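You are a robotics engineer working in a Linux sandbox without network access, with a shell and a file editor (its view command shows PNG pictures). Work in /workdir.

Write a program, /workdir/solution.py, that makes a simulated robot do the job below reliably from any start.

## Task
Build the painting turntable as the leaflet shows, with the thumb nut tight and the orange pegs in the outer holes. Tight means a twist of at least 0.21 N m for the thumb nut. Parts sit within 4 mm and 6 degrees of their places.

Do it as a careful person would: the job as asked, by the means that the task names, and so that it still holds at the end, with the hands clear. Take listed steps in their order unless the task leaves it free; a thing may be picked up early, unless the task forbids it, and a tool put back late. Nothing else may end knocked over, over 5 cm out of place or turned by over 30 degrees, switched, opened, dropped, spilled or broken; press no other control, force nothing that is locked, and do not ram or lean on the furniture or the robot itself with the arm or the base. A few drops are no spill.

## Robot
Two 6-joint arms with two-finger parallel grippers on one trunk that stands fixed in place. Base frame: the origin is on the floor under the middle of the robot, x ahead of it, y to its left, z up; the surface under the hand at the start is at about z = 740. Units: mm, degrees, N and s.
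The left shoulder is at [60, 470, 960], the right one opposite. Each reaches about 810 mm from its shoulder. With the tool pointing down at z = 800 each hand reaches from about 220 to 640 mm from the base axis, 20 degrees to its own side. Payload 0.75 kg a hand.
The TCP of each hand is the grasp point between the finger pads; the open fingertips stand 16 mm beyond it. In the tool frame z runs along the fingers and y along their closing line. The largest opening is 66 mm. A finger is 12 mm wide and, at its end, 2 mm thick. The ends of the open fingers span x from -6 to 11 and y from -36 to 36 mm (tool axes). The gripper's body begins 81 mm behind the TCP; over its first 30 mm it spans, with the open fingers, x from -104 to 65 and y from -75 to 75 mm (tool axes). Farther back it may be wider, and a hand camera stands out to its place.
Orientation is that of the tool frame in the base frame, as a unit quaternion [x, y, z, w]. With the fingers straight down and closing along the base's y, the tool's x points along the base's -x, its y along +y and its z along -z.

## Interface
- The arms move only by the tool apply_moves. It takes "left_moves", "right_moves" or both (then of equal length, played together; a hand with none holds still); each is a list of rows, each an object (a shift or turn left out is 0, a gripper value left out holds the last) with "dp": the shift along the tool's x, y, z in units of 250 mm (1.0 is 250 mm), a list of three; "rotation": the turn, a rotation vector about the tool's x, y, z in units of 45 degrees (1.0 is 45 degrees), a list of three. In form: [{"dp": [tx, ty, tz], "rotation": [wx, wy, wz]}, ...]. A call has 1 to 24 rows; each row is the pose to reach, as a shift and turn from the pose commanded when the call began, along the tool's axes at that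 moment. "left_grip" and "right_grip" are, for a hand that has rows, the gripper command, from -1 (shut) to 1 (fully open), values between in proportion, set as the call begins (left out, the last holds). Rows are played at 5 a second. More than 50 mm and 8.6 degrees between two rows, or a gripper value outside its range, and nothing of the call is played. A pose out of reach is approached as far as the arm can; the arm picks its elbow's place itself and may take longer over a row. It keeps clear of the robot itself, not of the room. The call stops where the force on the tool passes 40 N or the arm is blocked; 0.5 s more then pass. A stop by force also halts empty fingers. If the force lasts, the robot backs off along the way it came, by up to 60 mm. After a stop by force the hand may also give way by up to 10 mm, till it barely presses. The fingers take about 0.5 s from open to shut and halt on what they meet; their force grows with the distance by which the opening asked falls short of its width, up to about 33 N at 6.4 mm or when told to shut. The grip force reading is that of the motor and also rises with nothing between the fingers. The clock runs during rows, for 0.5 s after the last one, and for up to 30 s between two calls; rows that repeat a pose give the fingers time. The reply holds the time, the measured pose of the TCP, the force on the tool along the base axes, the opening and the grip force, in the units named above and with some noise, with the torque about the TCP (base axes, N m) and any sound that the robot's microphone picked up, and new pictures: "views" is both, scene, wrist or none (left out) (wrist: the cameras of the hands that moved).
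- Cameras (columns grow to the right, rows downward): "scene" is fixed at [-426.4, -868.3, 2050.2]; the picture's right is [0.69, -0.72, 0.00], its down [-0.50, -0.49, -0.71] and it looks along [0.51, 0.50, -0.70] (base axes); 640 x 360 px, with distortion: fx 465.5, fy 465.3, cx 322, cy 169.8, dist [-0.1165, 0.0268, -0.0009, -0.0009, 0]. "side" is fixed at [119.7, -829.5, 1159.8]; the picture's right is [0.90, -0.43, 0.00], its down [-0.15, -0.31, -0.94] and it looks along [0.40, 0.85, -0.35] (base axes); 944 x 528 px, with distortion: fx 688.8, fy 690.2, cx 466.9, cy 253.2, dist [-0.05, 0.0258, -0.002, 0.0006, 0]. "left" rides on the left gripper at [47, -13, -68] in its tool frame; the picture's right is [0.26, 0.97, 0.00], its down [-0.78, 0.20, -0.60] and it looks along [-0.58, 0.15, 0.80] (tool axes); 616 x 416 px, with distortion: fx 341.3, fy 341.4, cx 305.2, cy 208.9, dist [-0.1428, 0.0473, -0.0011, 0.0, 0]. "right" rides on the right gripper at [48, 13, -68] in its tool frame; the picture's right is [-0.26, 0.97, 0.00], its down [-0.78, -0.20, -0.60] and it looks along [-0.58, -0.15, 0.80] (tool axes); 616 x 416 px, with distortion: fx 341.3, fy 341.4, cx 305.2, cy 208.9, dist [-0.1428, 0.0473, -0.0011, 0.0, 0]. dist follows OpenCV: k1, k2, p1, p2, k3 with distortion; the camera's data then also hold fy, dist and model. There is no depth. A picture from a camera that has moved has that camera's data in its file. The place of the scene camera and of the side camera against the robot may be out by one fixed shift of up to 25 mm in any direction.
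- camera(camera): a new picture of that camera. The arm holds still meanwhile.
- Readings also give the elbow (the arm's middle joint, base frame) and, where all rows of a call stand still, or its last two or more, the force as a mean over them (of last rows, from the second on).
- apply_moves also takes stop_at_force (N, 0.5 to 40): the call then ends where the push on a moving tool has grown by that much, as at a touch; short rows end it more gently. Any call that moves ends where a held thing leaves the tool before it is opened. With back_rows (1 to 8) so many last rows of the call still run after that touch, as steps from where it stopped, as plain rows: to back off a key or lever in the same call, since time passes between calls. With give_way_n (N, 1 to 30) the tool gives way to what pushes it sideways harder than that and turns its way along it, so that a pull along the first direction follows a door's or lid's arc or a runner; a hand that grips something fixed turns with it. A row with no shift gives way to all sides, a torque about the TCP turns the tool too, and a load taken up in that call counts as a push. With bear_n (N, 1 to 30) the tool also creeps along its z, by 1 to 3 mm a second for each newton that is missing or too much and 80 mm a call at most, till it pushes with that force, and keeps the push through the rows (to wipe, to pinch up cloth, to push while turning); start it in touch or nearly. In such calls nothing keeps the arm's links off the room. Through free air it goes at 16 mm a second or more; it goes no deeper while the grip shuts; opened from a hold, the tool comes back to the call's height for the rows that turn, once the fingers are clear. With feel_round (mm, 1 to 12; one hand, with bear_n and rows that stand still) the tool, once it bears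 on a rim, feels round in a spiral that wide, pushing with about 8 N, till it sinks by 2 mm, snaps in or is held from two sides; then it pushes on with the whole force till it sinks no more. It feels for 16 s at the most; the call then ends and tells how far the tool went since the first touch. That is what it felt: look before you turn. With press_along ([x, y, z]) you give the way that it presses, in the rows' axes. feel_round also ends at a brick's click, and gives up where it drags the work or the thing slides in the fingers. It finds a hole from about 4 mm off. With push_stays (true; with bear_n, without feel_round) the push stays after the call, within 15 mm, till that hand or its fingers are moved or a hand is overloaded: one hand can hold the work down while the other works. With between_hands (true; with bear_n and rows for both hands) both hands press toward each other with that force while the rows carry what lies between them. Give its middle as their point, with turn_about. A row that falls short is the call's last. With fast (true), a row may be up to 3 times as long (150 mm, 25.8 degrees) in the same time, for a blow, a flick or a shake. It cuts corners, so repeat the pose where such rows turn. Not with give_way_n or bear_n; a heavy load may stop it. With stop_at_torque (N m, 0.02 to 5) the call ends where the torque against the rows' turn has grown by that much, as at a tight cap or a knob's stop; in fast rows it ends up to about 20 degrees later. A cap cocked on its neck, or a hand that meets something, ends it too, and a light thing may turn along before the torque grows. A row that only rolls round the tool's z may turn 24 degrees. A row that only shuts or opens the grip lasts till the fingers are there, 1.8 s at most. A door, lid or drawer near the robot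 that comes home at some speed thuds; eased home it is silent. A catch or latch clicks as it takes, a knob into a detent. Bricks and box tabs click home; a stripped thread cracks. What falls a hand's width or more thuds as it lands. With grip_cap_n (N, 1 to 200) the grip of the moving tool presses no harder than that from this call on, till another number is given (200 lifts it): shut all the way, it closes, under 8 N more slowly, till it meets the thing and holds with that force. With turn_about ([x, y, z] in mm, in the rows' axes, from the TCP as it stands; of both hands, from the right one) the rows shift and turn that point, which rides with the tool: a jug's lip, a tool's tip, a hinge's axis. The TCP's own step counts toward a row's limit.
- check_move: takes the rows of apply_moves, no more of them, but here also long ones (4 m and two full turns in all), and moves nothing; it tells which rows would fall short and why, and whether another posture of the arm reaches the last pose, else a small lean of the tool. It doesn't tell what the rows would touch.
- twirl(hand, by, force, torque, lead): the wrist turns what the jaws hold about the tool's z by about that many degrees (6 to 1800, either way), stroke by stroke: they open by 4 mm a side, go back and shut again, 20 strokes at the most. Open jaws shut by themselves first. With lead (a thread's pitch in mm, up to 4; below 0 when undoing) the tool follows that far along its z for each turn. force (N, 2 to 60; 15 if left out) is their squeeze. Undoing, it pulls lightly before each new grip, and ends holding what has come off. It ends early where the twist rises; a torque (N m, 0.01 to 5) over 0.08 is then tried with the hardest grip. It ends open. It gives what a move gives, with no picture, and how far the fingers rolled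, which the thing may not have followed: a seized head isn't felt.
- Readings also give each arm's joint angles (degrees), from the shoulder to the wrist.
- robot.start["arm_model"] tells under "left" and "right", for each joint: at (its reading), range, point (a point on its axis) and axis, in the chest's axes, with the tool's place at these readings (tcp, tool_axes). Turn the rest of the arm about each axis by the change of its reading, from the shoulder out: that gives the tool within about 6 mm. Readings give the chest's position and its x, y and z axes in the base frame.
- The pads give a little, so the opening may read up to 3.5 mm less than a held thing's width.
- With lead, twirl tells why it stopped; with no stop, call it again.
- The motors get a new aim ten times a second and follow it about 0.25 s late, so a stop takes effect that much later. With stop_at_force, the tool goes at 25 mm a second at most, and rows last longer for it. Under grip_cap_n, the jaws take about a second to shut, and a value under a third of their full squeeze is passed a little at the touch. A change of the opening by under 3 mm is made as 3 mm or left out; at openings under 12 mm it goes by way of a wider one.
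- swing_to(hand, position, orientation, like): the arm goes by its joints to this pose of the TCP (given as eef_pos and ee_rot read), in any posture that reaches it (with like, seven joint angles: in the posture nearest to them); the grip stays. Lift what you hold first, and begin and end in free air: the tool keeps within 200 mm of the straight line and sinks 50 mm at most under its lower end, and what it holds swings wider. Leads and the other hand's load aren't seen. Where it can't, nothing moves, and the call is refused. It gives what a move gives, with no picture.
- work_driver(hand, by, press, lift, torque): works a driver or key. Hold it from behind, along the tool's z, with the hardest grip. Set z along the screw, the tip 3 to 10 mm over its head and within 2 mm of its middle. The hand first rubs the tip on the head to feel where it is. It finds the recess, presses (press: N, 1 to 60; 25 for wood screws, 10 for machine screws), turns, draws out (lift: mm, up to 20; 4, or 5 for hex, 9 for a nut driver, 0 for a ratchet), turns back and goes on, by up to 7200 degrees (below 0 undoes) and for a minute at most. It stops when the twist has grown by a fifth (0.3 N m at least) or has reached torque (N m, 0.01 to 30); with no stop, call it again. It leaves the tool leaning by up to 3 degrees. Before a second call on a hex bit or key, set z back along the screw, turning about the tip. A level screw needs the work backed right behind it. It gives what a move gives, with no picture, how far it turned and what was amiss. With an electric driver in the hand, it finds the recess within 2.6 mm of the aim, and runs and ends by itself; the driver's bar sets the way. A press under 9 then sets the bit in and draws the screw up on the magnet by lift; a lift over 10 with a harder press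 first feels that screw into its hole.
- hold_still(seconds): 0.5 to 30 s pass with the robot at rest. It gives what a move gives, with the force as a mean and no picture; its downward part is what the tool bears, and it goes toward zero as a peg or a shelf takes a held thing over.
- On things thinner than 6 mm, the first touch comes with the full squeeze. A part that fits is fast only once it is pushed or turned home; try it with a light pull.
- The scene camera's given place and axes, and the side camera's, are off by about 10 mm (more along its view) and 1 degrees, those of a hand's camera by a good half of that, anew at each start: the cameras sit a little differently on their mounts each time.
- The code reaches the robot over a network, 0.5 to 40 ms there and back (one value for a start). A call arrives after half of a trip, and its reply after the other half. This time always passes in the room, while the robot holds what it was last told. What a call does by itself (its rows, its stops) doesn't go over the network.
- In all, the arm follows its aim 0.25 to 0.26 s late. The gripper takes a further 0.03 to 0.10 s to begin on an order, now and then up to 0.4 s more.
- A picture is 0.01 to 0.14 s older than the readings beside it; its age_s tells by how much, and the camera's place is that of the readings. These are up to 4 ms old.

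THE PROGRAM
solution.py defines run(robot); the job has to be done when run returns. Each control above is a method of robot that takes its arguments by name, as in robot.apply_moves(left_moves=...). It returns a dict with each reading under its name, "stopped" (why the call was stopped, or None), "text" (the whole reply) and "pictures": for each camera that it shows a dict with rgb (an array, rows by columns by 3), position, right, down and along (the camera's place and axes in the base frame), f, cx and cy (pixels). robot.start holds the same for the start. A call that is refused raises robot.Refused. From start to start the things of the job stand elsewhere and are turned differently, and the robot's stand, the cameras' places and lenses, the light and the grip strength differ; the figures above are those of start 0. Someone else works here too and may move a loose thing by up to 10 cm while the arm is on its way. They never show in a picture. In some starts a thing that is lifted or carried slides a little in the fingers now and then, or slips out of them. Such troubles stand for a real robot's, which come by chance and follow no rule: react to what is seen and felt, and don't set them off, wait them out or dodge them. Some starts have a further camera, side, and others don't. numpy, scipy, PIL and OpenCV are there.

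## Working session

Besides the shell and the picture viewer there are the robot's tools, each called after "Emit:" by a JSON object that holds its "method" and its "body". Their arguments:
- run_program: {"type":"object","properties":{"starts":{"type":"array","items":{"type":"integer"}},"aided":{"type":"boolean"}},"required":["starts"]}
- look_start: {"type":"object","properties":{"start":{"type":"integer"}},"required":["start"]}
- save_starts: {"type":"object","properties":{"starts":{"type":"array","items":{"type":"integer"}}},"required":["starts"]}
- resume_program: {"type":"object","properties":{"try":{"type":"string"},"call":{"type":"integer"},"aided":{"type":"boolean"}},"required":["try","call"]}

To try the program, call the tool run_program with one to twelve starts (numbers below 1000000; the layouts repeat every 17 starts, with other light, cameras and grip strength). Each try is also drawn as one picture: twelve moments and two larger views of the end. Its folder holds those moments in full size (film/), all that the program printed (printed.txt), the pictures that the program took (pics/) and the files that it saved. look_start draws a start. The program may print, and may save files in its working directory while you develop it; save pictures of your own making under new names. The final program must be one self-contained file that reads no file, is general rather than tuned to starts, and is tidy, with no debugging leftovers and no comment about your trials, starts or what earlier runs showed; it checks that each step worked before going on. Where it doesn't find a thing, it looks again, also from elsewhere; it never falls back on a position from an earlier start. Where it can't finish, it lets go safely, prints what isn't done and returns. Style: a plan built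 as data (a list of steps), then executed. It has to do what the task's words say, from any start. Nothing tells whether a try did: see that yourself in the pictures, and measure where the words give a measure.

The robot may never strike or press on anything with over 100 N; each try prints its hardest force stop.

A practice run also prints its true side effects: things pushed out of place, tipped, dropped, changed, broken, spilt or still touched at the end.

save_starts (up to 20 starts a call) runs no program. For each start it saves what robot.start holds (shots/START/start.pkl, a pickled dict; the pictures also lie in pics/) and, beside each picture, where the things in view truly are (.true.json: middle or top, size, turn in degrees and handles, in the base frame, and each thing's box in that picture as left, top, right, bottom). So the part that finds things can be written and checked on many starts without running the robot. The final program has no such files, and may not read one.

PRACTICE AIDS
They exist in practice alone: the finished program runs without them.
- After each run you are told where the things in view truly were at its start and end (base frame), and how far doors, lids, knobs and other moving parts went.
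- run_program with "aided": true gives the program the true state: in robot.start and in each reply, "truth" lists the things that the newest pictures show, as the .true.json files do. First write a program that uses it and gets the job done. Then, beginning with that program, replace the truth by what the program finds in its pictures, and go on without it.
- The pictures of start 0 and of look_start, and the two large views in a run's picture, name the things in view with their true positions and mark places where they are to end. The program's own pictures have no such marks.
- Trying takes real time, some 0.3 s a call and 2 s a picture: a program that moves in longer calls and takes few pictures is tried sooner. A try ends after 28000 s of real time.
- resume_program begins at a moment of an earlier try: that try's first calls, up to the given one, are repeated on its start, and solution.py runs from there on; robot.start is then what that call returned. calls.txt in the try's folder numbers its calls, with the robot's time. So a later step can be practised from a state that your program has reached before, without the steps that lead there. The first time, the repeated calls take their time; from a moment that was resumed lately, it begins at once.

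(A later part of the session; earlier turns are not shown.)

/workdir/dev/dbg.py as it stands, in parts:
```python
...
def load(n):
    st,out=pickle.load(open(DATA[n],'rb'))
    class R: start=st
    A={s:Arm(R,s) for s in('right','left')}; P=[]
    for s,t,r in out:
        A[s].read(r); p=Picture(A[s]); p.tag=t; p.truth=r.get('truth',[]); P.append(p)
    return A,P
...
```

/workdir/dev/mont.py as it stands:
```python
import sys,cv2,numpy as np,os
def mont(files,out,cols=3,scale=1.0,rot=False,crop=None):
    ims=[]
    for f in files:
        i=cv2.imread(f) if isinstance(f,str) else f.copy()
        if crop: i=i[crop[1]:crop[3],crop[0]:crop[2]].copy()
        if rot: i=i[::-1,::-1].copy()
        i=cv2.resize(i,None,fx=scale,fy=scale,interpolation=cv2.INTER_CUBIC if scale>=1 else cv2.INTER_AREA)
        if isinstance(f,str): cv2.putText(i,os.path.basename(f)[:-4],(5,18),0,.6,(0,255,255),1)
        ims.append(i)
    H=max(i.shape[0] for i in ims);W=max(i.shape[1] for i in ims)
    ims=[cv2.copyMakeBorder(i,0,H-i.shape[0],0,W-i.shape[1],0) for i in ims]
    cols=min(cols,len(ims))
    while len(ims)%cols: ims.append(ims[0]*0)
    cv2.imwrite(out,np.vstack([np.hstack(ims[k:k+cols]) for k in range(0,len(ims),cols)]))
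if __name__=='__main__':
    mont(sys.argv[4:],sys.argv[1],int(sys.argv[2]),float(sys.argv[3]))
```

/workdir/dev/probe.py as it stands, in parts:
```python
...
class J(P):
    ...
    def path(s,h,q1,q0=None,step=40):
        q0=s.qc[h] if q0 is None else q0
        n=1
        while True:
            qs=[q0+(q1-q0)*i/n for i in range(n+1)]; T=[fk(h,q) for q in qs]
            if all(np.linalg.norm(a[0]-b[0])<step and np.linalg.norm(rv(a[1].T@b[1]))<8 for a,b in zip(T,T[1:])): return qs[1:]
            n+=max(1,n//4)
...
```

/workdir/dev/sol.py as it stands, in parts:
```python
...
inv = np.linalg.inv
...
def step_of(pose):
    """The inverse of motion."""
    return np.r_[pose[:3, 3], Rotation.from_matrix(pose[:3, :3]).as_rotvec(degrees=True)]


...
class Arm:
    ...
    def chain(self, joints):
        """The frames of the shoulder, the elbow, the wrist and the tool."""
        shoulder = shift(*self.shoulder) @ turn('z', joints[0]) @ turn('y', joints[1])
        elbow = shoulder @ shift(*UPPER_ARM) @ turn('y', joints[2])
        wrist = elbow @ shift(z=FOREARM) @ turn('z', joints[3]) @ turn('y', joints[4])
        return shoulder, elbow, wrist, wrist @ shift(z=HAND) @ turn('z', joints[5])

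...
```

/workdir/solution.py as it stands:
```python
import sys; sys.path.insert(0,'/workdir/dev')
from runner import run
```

View /workdir/tmp/a.png

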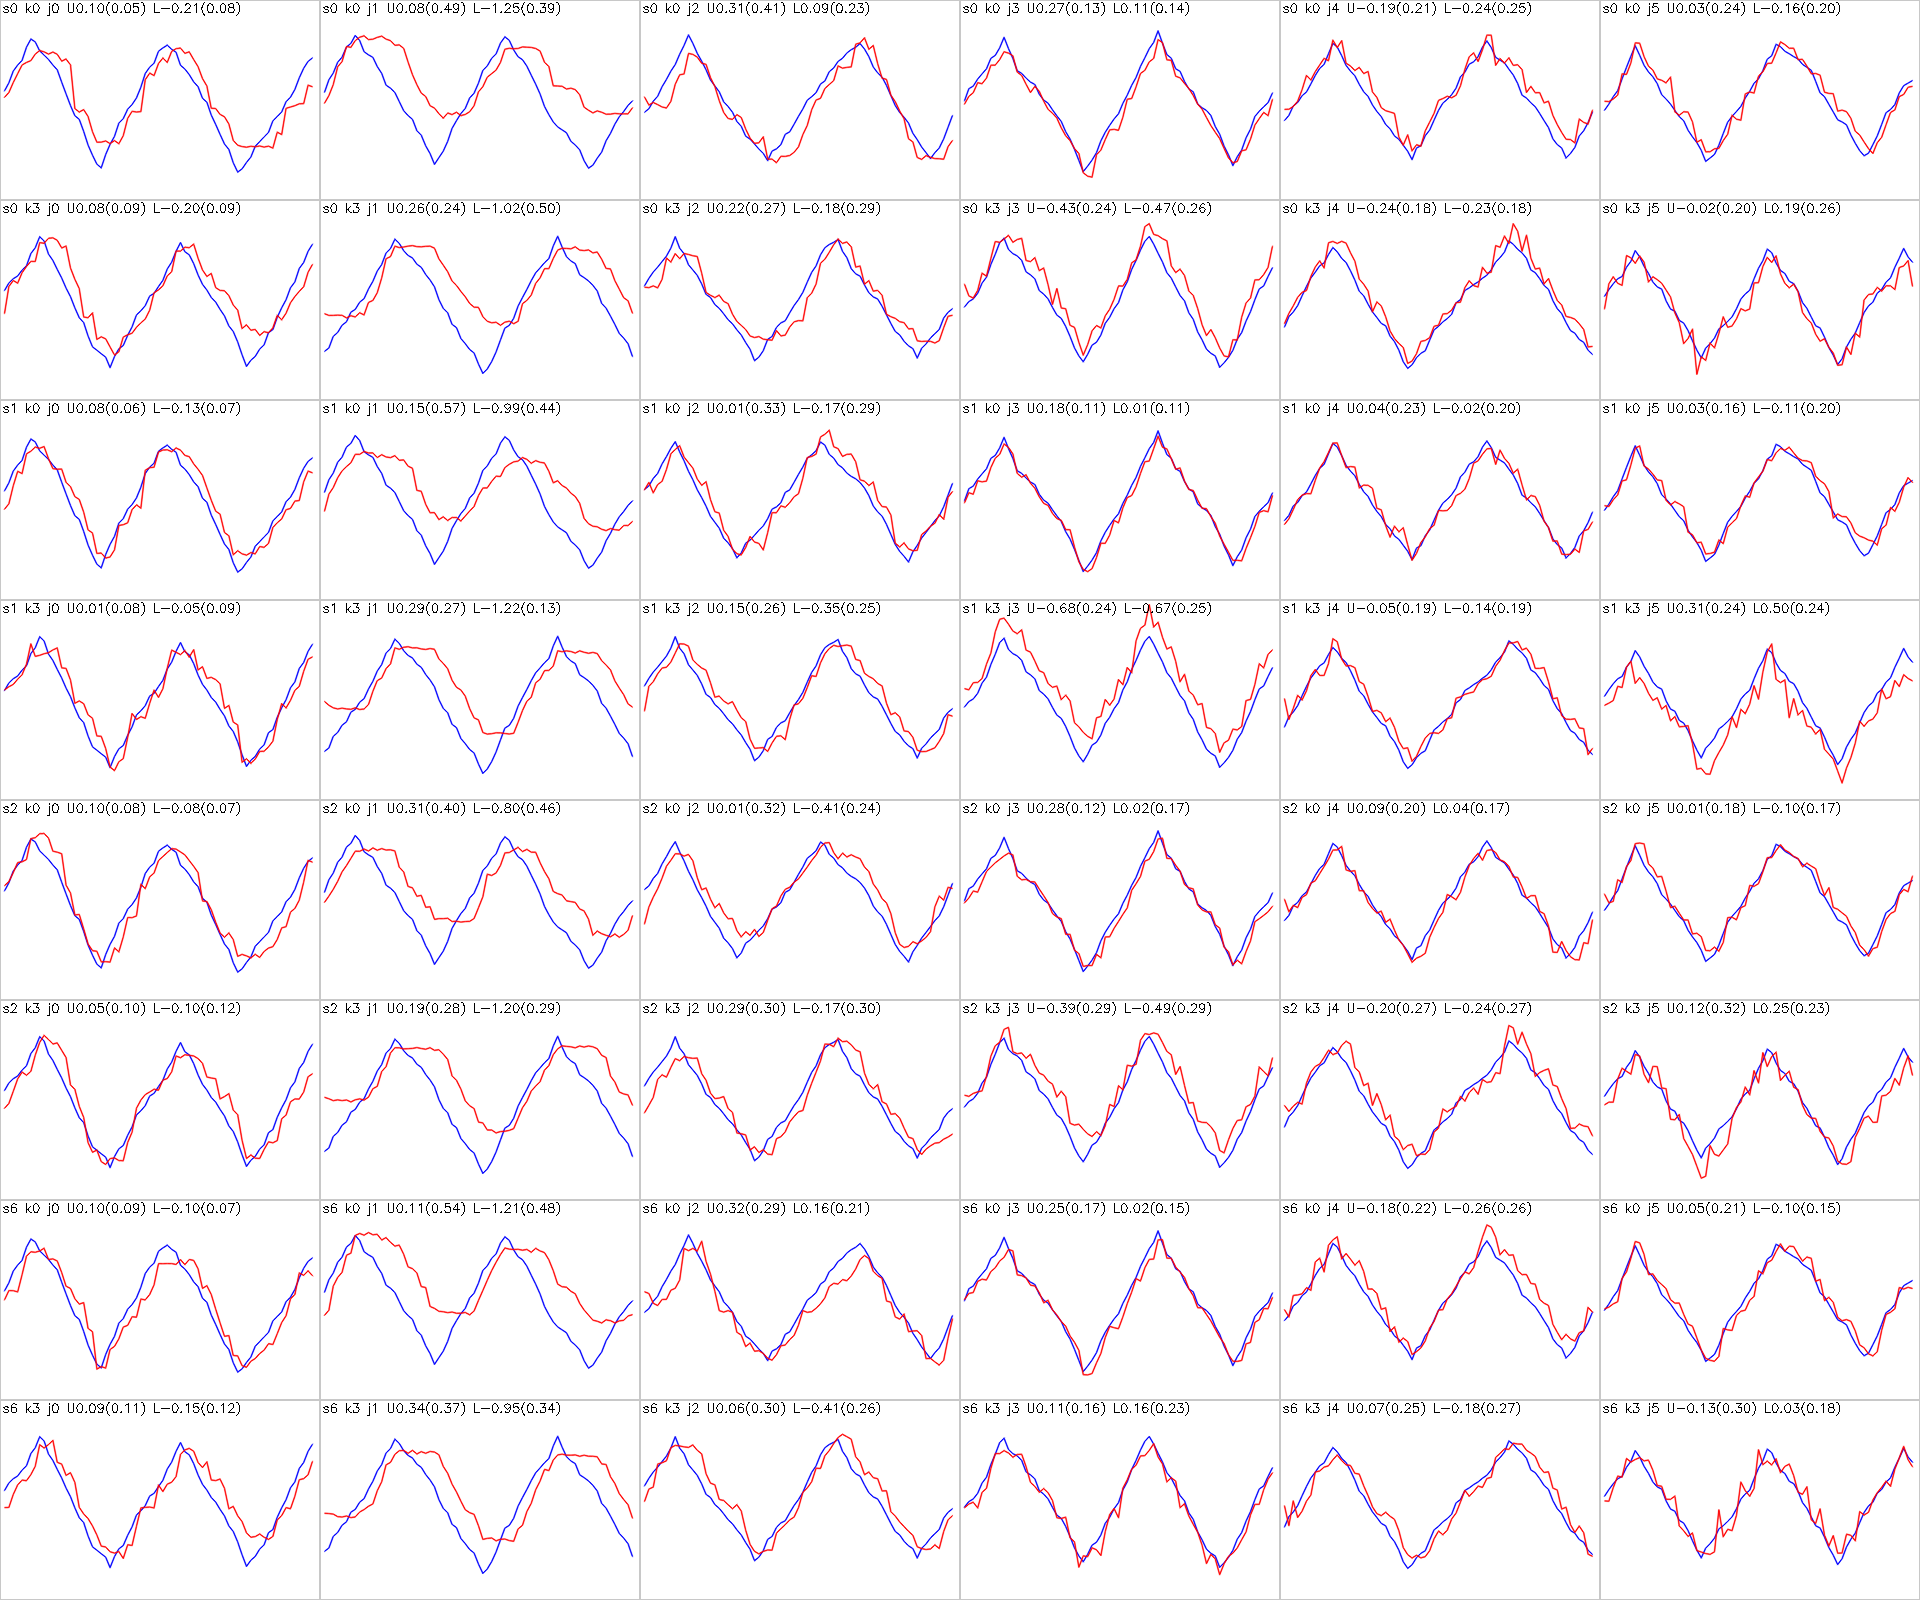

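```bash
cd /workdir && cat > tmp/p2.py <<'EOF'
import sys; sys.path.insert(0,'/workdir/dev')
from dbg import *
A,P=load(17); print({k:v for k,v in A['right'].reply.items() if k.startswith('right')})
p=A['left'].reply['pictures']['left']; print({k:v for k,v in p.items() if k!='rgb'})
for n in (0,2):
    D=pickle.load(open(f'runs/014_start{n}/id.pkl','rb'))
    for k in (0,3):
        a=A['right' if k<2 else 'left']
        c=np.array([r[0] for r in D[k]]); q=np.array([r[1] for r in D[k]]); j=np.array([r[2] for r in D[k]])[:,[0,1,3,4,5,6]]*([1,1,1,1,1,1] if k<2 else [-1,1,1,-1,1,-1])
        print('pose-joint diff std',(q-j).std(0),'mean',(q-j).mean(0))
        for nm,x in (('q',q),('j',j)):
            e=np.diff(x-c,axis=0); print(nm,'step noise',e.std(0),'lag1',np.array([np.corrcoef(e[1:,i],e[:-1,i])[0,1] for i in range(6)]))
        print(np.corrcoef(np.diff(j-c,axis=0).T))
        E=np.array([step_of(inv(a.chain(x)[-1])@a.chain(y)[-1]) for x,y in zip(c,q)]); print('cart step noise',np.diff(E,axis=0).std(0))
EOF
python3 tmp/p2.py
```

```text
{'right_eef_pos': [720.4, -442.7, 988.1], 'right_ee_rot': [0.873, 0.378, 0.304, -0.056], 'right_force': [1.2, -0.8, -2.4], 'right_mean force': [0.42, -0.33, -2.81], 'right_ft_torque': [0.02, -0.08, -0.05], 'right_gripper_width': 65.9, 'right_gripper_force': 0.0, 'right_joint angles': [-3.9, 49.5, 0.0, 32.9, 22.6, 69.2, 126.6], 'right_elbow': [326.1, -488.1, 1110.2], "right joints allow a turn about the tool's z of": [40.0, -300.0]}
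{'position': array([ 650. ,  258.3, 1106.4]), 'right': array([-0.76, -0.65, -0.04]), 'down': array([-0.65,  0.76, -0.07]), 'along': array([ 0.07, -0.03, -1.  ]), 'f': 341.3, 'cx': 305.2, 'cy': 208.9, 'fy': 341.4, 'dist': array([-0.14,  0.05, -0.  ,  0.  ,  0.  ]), 'model': 'radial', 'age_s': 0.047}
pose-joint diff std [0.04 0.05 0.08 0.05 0.08 0.06] mean [-0.01  0.03 -0.02 -0.   -0.05  0.03]
q step noise [0.09 0.19 0.22 0.18 0.24 0.23] lag1 [ 0.03  0.4   0.01 -0.22 -0.35 -0.25]
j step noise [0.09 0.2  0.2  0.19 0.22 0.21] lag1 [ 0.01  0.36  0.1  -0.24 -0.28 -0.27]
[[ 1.    0.03  0.12 -0.41  0.04  0.42]
 [ 0.03  1.   -0.09  0.17  0.33 -0.  ]
 [ 0.12 -0.09  1.   -0.04 -0.42  0.06]
 [-0.41  0.17 -0.04  1.   -0.08 -0.28]
 [ 0.04  0.33 -0.42 -0.08  1.   -0.02]
 [ 0.42 -0.    0.06 -0.28 -0.02  1.  ]]
cart step noise [1.04 0.77 1.98 0.18 0.34 0.19]
pose-joint diff std [0.04 0.04 0.07 0.08 0.07 0.1 ] mean [ 0.04 -0.    0.02 -0.04 -0.07  0.03]
q step noise [0.09 0.17 0.19 0.28 0.23 0.33] lag1 [-0.2   0.45  0.02 -0.36 -0.46 -0.52]
j step noise [0.09 0.17 0.17 0.25 0.22 0.3 ] lag1 [-0.08  0.42  0.09 -0.32 -0.44 -0.45]
[[ 1.   -0.16  0.12 -0.19 -0.    0.43]
 [-0.16  1.   -0.19  0.09  0.18 -0.15]
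 [ 0.12 -0.19  1.   -0.1  -0.34  0.13]
 [-0.19  0.09 -0.1   1.    0.15 -0.68]
 [-0.    0.18 -0.34  0.15  1.   -0.07]
 [ 0.43 -0.15  0.13 -0.68 -0.07  1.  ]]
cart step noise [1.44 0.8  1.33 0.17 0.29 0.19]
pose-joint diff std [0.04 0.05 0.08 0.05 0.09 0.06] mean [-0.01 -0.04  0.08 -0.   -0.09  0.04]
q step noise [0.08 0.2  0.18 0.19 0.21 0.21] lag1 [-0.18  0.34  0.13 -0.38 -0.21 -0.4 ]
j step noise [0.08 0.2  0.19 0.18 0.2  0.18] lag1 [-0.22  0.43  0.08 -0.39 -0.11 -0.25]
[[ 1.   -0.09  0.02 -0.18  0.16  0.22]
 [-0.09  1.   -0.04  0.09  0.41  0.1 ]
 [ 0.02 -0.04  1.    0.12 -0.35 -0.06]
 [-0.18  0.09  0.12  1.   -0.21 -0.31]
 [ 0.16  0.41 -0.35 -0.21  1.    0.3 ]
 [ 0.22  0.1  -0.06 -0.31  0.3   1.  ]]
cart step noise [0.95 0.73 1.99 0.19 0.35 0.2 ]
pose-joint diff std [0.04 0.04 0.06 0.07 0.08 0.1 ] mean [-0.01  0.    0.   -0.   -0.06 -0.05]
q step noise [0.08 0.18 0.19 0.3  0.27 0.35] lag1 [-0.09  0.31 -0.03 -0.34 -0.32 -0.38]
j step noise [0.08 0.18 0.19 0.27 0.23 0.33] lag1 [-0.23  0.29 -0.03 -0.3  -0.33 -0.35]
[[ 1.   -0.29  0.16 -0.31 -0.28  0.43]
 [-0.29  1.   -0.34 -0.05  0.34 -0.05]
 [ 0.16 -0.34  1.    0.16 -0.53  0.08]
 [-0.31 -0.05  0.16  1.    0.03 -0.7 ]
 [-0.28  0.34 -0.53  0.03  1.   -0.14]
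 [ 0.43 -0.05  0.08 -0.7  -0.14  1.  ]]
cart step noise [1.28 0.69 1.3  0.18 0.29 0.23]
```

```bash
cd /workdir; ls; wc -l src/*.py; cat build.py; cat dev/runner.py; cat dev/hooks.py; cat dev/cfg.json
```

```text
build.py
dev
pics
runs
shots
solution.py
src
start0
tmp
  100 src/a_geometry.py
  158 src/b_arm.py
  281 src/c_shapes.py
  245 src/d_picture.py
  124 src/e_calibration.py
  203 src/f_finding.py
  306 src/g_handling.py
  170 src/h_building.py
 1587 total
import glob,sys,re
src=''.join(open(f).read() for f in sorted(glob.glob('/workdir/src/[a-z]_*.py')))
open('/workdir/dev/sol.py','w').write(src+'\n\n'+open('/workdir/dev/hooks.py').read())
clean=''.join(l for l in src.splitlines(True) if not l.rstrip().endswith('# dbg'))
open('/workdir/dev/final.py','w').write(clean)
if 'final' in sys.argv: open('/workdir/solution.py','w').write(clean)
import os
os.environ.setdefault('OMP_NUM_THREADS','1'); os.environ.setdefault('OPENBLAS_NUM_THREADS','1')
import sys,pickle,time,json,traceback,io
import sol
from sol import *
cv2.setNumThreads(1)
class Proxy:
    def __init__(s,robot): s.r=robot; s.start=robot.start; s.Refused=robot.Refused
    def __getattr__(s,name):
        f=getattr(s.r,name)
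        def g(**k):
            sol.CALLS[0]+=1; r=f(**k)
            t=r.get('text','')
            for l in t.splitlines():
                if any(w in l.lower() for w in ('sound','heard','stopped','reach','slid','left the')): note('!!',l[:200])
            return r
        return g
SHARED={'shape:'+s.name:s for s in list(KINDS)+[BASE,LEAFLET,RACK,STAND]}
class P(pickle.Pickler):
    def persistent_id(s,o):
        if isinstance(o,Proxy): return 'robot'
        if isinstance(o,Shape): return 'shape:'+o.name
def load(f,robot):
    class U(pickle.Unpickler):
        def persistent_load(s,i): return robot if i=='robot' else SHARED[i]
    return U(open(f,'rb')).load()
def save(b,f):
    for a in b.arms.values(): a.reply={k:v for k,v in a.reply.items() if k!='pictures'}
    P(open(f,'wb')).dump(b)
def run(robot):
    cfg=json.load(open('/workdir/dev/cfg.json')); robot=Proxy(robot); sol.LOG[0]=open('log.txt','w'); t0=time.time()
    first=0
    if cfg.get('state'):
        b=load(cfg['state'],robot); first,sol.CALLS[0]=map(int,os.path.basename(cfg['state'])[:-4].split('_')[1:])
    else: b=Builder(robot)
    if cfg.get('script'):
        exec(open(cfg['script']).read(),dict(vars(sol),b=b,robot=robot,save=save)); return
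    for i in range(first,min(len(PLAN),cfg.get('last',99))):
        note('=== step',i,PLAN[i].__name__,'wall %.0f cpu %.0f'%(time.time()-t0,time.process_time()))
        try: PLAN[i](b)
        except Exception: note(traceback.format_exc()); print('failed in step',i,traceback.format_exc()[-600:]); return
        save(b,'state_%d_%d.pkl'%(i+1,sol.CALLS[0]))
    print('done wall %.0f cpu %.0f calls %d'%(time.time()-t0,time.process_time(),sol.CALLS[0]))
import os as _os, time as _time
np.set_printoptions(suppress=True,precision=2,linewidth=200)
LOG=[None]; CALLS=[0]; SHOTS=[0]
def _fmt(x):
    if isinstance(x,Fit): return '[%s m%.2f s%.2f t%.2f]'%(_fmt(x.pose),x.match,x.seen,x.tint)
    if isinstance(x,np.ndarray) and x.shape==(4,4): return '(%.1f %.1f %.1f y%.1f l%.1f)'%(*at(x),yaw_of(x),lean_of(x))
    if isinstance(x,(float,np.floating)): return '%.2f'%x
    return str(x)
def note(*a):
    if LOG[0]: LOG[0].write('%4d '%CALLS[0]+' '.join(map(_fmt,a))+'\n'); LOG[0].flush()
def trace(arm,pose,learn,force):
    e=put(arm.pose,[0,0,16])-put(pose,[0,0,16]); r=pose[:3,:3]@step_of(inv(pose)@arm.pose)[3:]
    note('      .',arm.side[0],'z%.1f'%at(pose)[2],'e',e.round(1),'r',r.round(1),'dq',(arm.joints-arm.goal).round(2),'tr',arm.trail.round(1),'F',arm.force.round(0),'' if learn else 'hold',np.array(force).round(0) if np.any(force) else '')
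def snap(name,p,items,others=None):
    if not LOG[0]: return
    im=cv2.resize((255*(p.rgb[...,::-1]/255.)**.7).astype('u1'),None,fx=2,fy=2,interpolation=cv2.INTER_CUBIC)
    for (shape,pose),col in zip(items,[(0,0,255),(255,255,0),(255,0,255)]*5):
        si=Sight(p,shape,pose,NO_SOLIDS if others is None else others)
        for u in p.project(put(pose,si.edges[:,:3])):
            u=u*2+.5; cv2.circle(im,(int(u[0]*16),int(u[1]*16)),20,col,-1,cv2.LINE_AA,4)
    cv2.putText(im,'%d %s'%(CALLS[0],name),(5,25),0,.9,(0,255,255),2)
    _os.makedirs('snaps',exist_ok=True); cv2.imwrite('snaps/%04d_%s.jpg'%(CALLS[0],name.replace(' ','_')),im)
{"script":"/workdir/tmp/x1.py"}
```

```bash
cd /workdir; cat src/a_*.py src/b_*.py
```

```text
"""Builds the painting turntable with two arms and their hand cameras.

The hands first calibrate themselves on the white base. The base is then drawn
into the reach of both arms, each part is found, taken, measured in the hand and
set in its place in the leaflet's order, and the finished turntable is slid back.
Lengths are in mm, angles in degrees and poses are 4 x 4 matrices.
"""
import itertools
from dataclasses import dataclass
from functools import lru_cache

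import cv2
import numpy as np
from scipy.spatial import ConvexHull
from scipy.spatial.transform import Rotation

TABLE = 740.0
UP = np.array([0.0, 0.0, 1.0])
norm = np.linalg.norm
inv = np.linalg.inv


class Trouble(Exception):
    """A step has not worked."""


# ---------------------------------------------------------------- geometry

def shift(x=0.0, y=0.0, z=0.0):
    pose = np.eye(4)
    pose[:3, 3] = x, y, z
    return pose


def turn(axis, degrees):
    """A turn about the x, y or z axis."""
    i, j = {'x': (1, 2), 'y': (2, 0), 'z': (0, 1)}[axis]
    c, s = np.cos(np.radians(degrees)), np.sin(np.radians(degrees))
    pose = np.eye(4)
    pose[i, i], pose[i, j], pose[j, i], pose[j, j] = c, -s, s, c
    return pose


def motion(step):
    """The pose of a shift and a rotation vector, six numbers."""
    pose = shift(*step[:3])
    pose[:3, :3] = cv2.Rodrigues(np.radians(np.asarray(step[3:6], float)))[0]
    return pose


def step_of(pose):
    """The inverse of motion."""
    return np.r_[pose[:3, 3], Rotation.from_matrix(pose[:3, :3]).as_rotvec(degrees=True)]


def put(pose, points):
    return np.asarray(points, float) @ pose[:3, :3].T + pose[:3, 3]


def at(pose):
    return pose[:3, 3]


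def unit(vectors):
    vectors = np.asarray(vectors, float)
    return vectors / np.maximum(norm(vectors, axis=-1, keepdims=True), 1e-9)


def bearing_of(vector):
    return np.degrees(np.arctan2(vector[1], vector[0]))


def yaw_of(pose):
    return bearing_of(pose[:3, 0])


def lean_of(pose):
    return np.degrees(np.arccos(np.clip(pose[2, 2], -1, 1)))


def wrap(degrees, period=360.0):
    return (degrees + period / 2) % period - period / 2


def lifted(pose, height):
    return shift(z=height) @ pose


def between(start, end, share):
    """The pose that lies this share of the straight way from start to end."""
    return start @ motion(step_of(inv(start) @ end) * share)


def spread(half, step):
    """Values from -half to half, through 0, about a step apart."""
    count = int(np.ceil(half / step - 1e-9))
    return np.linspace(-half, half, 2 * count + 1)


DOWN = turn('y', 180)


# ---------------------------------------------------------------- the arms

UPPER_ARM = np.array([59.55, 0.0, 300.0])
FOREARM, HAND = 300.0, 199.75
JOINT_LOW = np.array([-170.0, -95.0, 29.0, -150.0, 16.0, -169.0])
JOINT_HIGH = np.array([170.0, 66.5, 168.0, 150.0, 120.0, 169.0])
STIFFNESS = np.array([0.75, 4.6, 4.0, 0.25, 1.5, 0.2])    # N m per degree
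FRICTION = np.array([0.15, 0.75, 0.35, 0.2, 0.35, 0.25])  # degrees that a joint trails
SAG = np.array([0.0, 0.5, 0.0, 0.0, 0.2, 0.0])
SIDEWAYS = np.array([True, False, False, True, False, True])
NOTICED = np.array([0.04, 0.05, 0.05, 0.2, 0.1, 0.3])
WIDEST = 66.0


class Arm:
    """One arm: its kinematics, its calibration and its moves.

    Joint angles are kept as the motors read them; poses are true ones, that is
    with the calibrated offsets of the joints applied.
    """

    def __init__(self, robot, side):
        self.robot, self.side = robot, side
        start = robot.start
        self.shoulder = np.add(start['chest position'], start['arm_model'][side]['point'][1])
        self.sign = 1 if side == 'left' else -1
        self.offsets = np.zeros(6)
        self.white = np.full(3, 190.0)
        self.read(start)
        self.start_afresh()
        self.load = None
        self.mount = inv(self.chain(self.joints)[-1]) @ camera_pose(start['pictures'][side])

    def start_afresh(self):
        self.command, self.goal = self.joints.copy(), self.joints.copy()
        self.trail, self.heading = np.zeros(6), np.zeros(6)

    def chain(self, joints):
        """The frames of the shoulder, the elbow, the wrist and the tool."""
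        shoulder = shift(*self.shoulder) @ turn('z', joints[0]) @ turn('y', joints[1])
        elbow = shoulder @ shift(*UPPER_ARM) @ turn('y', joints[2])
        wrist = elbow @ shift(z=FOREARM) @ turn('z', joints[3]) @ turn('y', joints[4])
        return shoulder, elbow, wrist, wrist @ shift(z=HAND) @ turn('z', joints[5])

    def solve(self, pose):
        """The joint angles of a tool pose, elbow up; None where it is too far."""
        wrist = at(pose) - pose[:3, 2] * HAND - self.shoulder
        upper, crook = norm(UPPER_ARM), np.arctan2(UPPER_ARM[0], UPPER_ARM[2])
        cosine = (wrist @ wrist - upper ** 2 - FOREARM ** 2) / (2 * upper * FOREARM)
        if cosine > 1:
            return None
        bend = np.arccos(cosine)
        rise = np.arctan2(norm(wrist[:2]), wrist[2])
        rise -= np.arctan2(FOREARM * np.sin(bend), upper + FOREARM * np.cos(bend))
        waist = bearing_of(wrist)
        rest = (turn('z', waist) @ turn('y', np.degrees(rise + bend))).T @ pose
        return np.array([waist, np.degrees(rise - crook), np.degrees(bend + crook),
                         bearing_of(rest[:2, 2]), lean_of(rest),
                         bearing_of([-rest[2, 0], rest[2, 1]])])

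    def pose_at(self, joints):
        return self.chain(joints + self.offsets)[-1]

    def joints_for(self, pose, slack=0.0):
        """The motor angles of a true pose; None outside the working range."""
        joints = self.solve(pose)
        if joints is None:
            return None
        joints = joints - self.offsets
        inside = np.all(joints >= JOINT_LOW - slack) and np.all(joints <= JOINT_HIGH + slack)
        return joints if inside else None

    @property
    def pose(self):
        return self.pose_at(self.joints)

    def read(self, reply):
        pose = shift(*reply[self.side + '_eef_pos'])
        pose[:3, :3] = Rotation.from_quat(reply[self.side + '_ee_rot']).as_matrix()
        self.joints = self.solve(pose)
        self.width = reply[self.side + '_gripper_width']
        self.force = np.array(reply.get(self.side + '_mean force', reply[self.side + '_force']))
        self.reply = reply

    def play(self, commands, **options):
        """Sends joint commands as rows of tool poses."""
        for first in range(0, len(commands), 24):
            part = commands[first:first + 24]
            back = inv(self.chain(self.command)[-1])
            steps = [step_of(back @ self.chain(joints)[-1]) for joints in part]
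            rows = [{'dp': list(s[:3] / 250), 'rotation': list(s[3:] / 45)} for s in steps]
            extra = options if first + 24 >= len(commands) else {}
            self.read(self.robot.apply_moves(**{self.side + '_moves': rows}, **extra))
            self.command = part[-1]
            if self.reply['stopped'] or any('out of reach' in key for key in self.reply):
                self.start_afresh()
                raise Trouble('the %s arm was stopped' % self.side)

    def rows_to(self, start, end, pace):
        """Joint commands from start to end, no more than pace mm apart."""
        for count in itertools.count(1):
            rows = np.linspace(start, end, count + 1)
            poses = [self.chain(joints)[-1] for joints in rows]
            steps = np.array([step_of(inv(a) @ b) for a, b in zip(poses, poses[1:])])
            if (norm(steps[:, :3], axis=1).max() <= pace
                    and norm(steps[:, 3:], axis=1).max() <= min(8.0, pace / 4)):
                return list(rows[1:])

    def follow(self, waypoints, paces):
        """Goes through joint waypoints, leading each joint by what it trails."""
        rows = [self.command]
        for joints, pace in zip(waypoints, paces):
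            moving = np.abs(joints - self.goal) > 0.25
            self.heading = np.where(moving, np.sign(joints - self.goal), self.heading)
            self.trail = np.where(moving, self.heading * FRICTION - SAG, self.trail)
            rows += self.rows_to(rows[-1], joints + self.trail, pace)
            rows.append(rows[-1])
            self.goal = joints
        self.play(rows[1:])

    def yielding(self, force):
        """How far the commands must lead the joints to push with this force."""
        here = at(self.pose)
        levers = [(at(self.pose_at(self.joints + 0.1 * nudge)) - here) / np.radians(0.1)
                  for nudge in np.eye(6)]
        return np.array(levers) @ force / 1000 / STIFFNESS

    def steer(self, pose, learn=0.6, force=(0, 0, 0), pace=15.0):
        """One short move to a pose; what it falls short by is made up in the next."""
        goal = self.joints_for(pose, slack=1.5)
        if goal is None:
            raise Trouble('a place is out of reach')
        change = np.where(SIDEWAYS & (learn > 0), goal - self.joints, goal - self.goal)
        heading = np.where(np.abs(change) > NOTICED, np.sign(change), self.heading)
        self.trail = self.trail + (heading - self.heading) * FRICTION
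        self.goal, self.heading = goal, heading
        command = goal + self.trail + self.yielding(np.array(force, float))
        self.play(self.rows_to(self.command, command, pace))
        self.trail = self.trail + learn * (goal - self.joints)
        trace(self, pose, learn, force)  # dbg

    def settle(self, pose, within=0.5, point=(0, 0, 16), tries=7):
        """Steers until a point that rides with the tool is near enough its place."""
        for _ in range(tries):
            self.steer(pose)
            miss = put(self.pose, point) - put(pose, point)
            if norm(miss * (1, 1, 0.6)) < within and norm(step_of(inv(pose) @ self.pose)[3:]) < 1.5 * within:
                break

    def grip(self, width, **options):
        options[self.side + '_grip'] = float(np.clip(2 * width / WIDEST - 1, -1, 1))
        self.play([self.command] * 3, **options)

    def look(self):
        self.play([self.command], views='wrist')
        return Picture(self)
```

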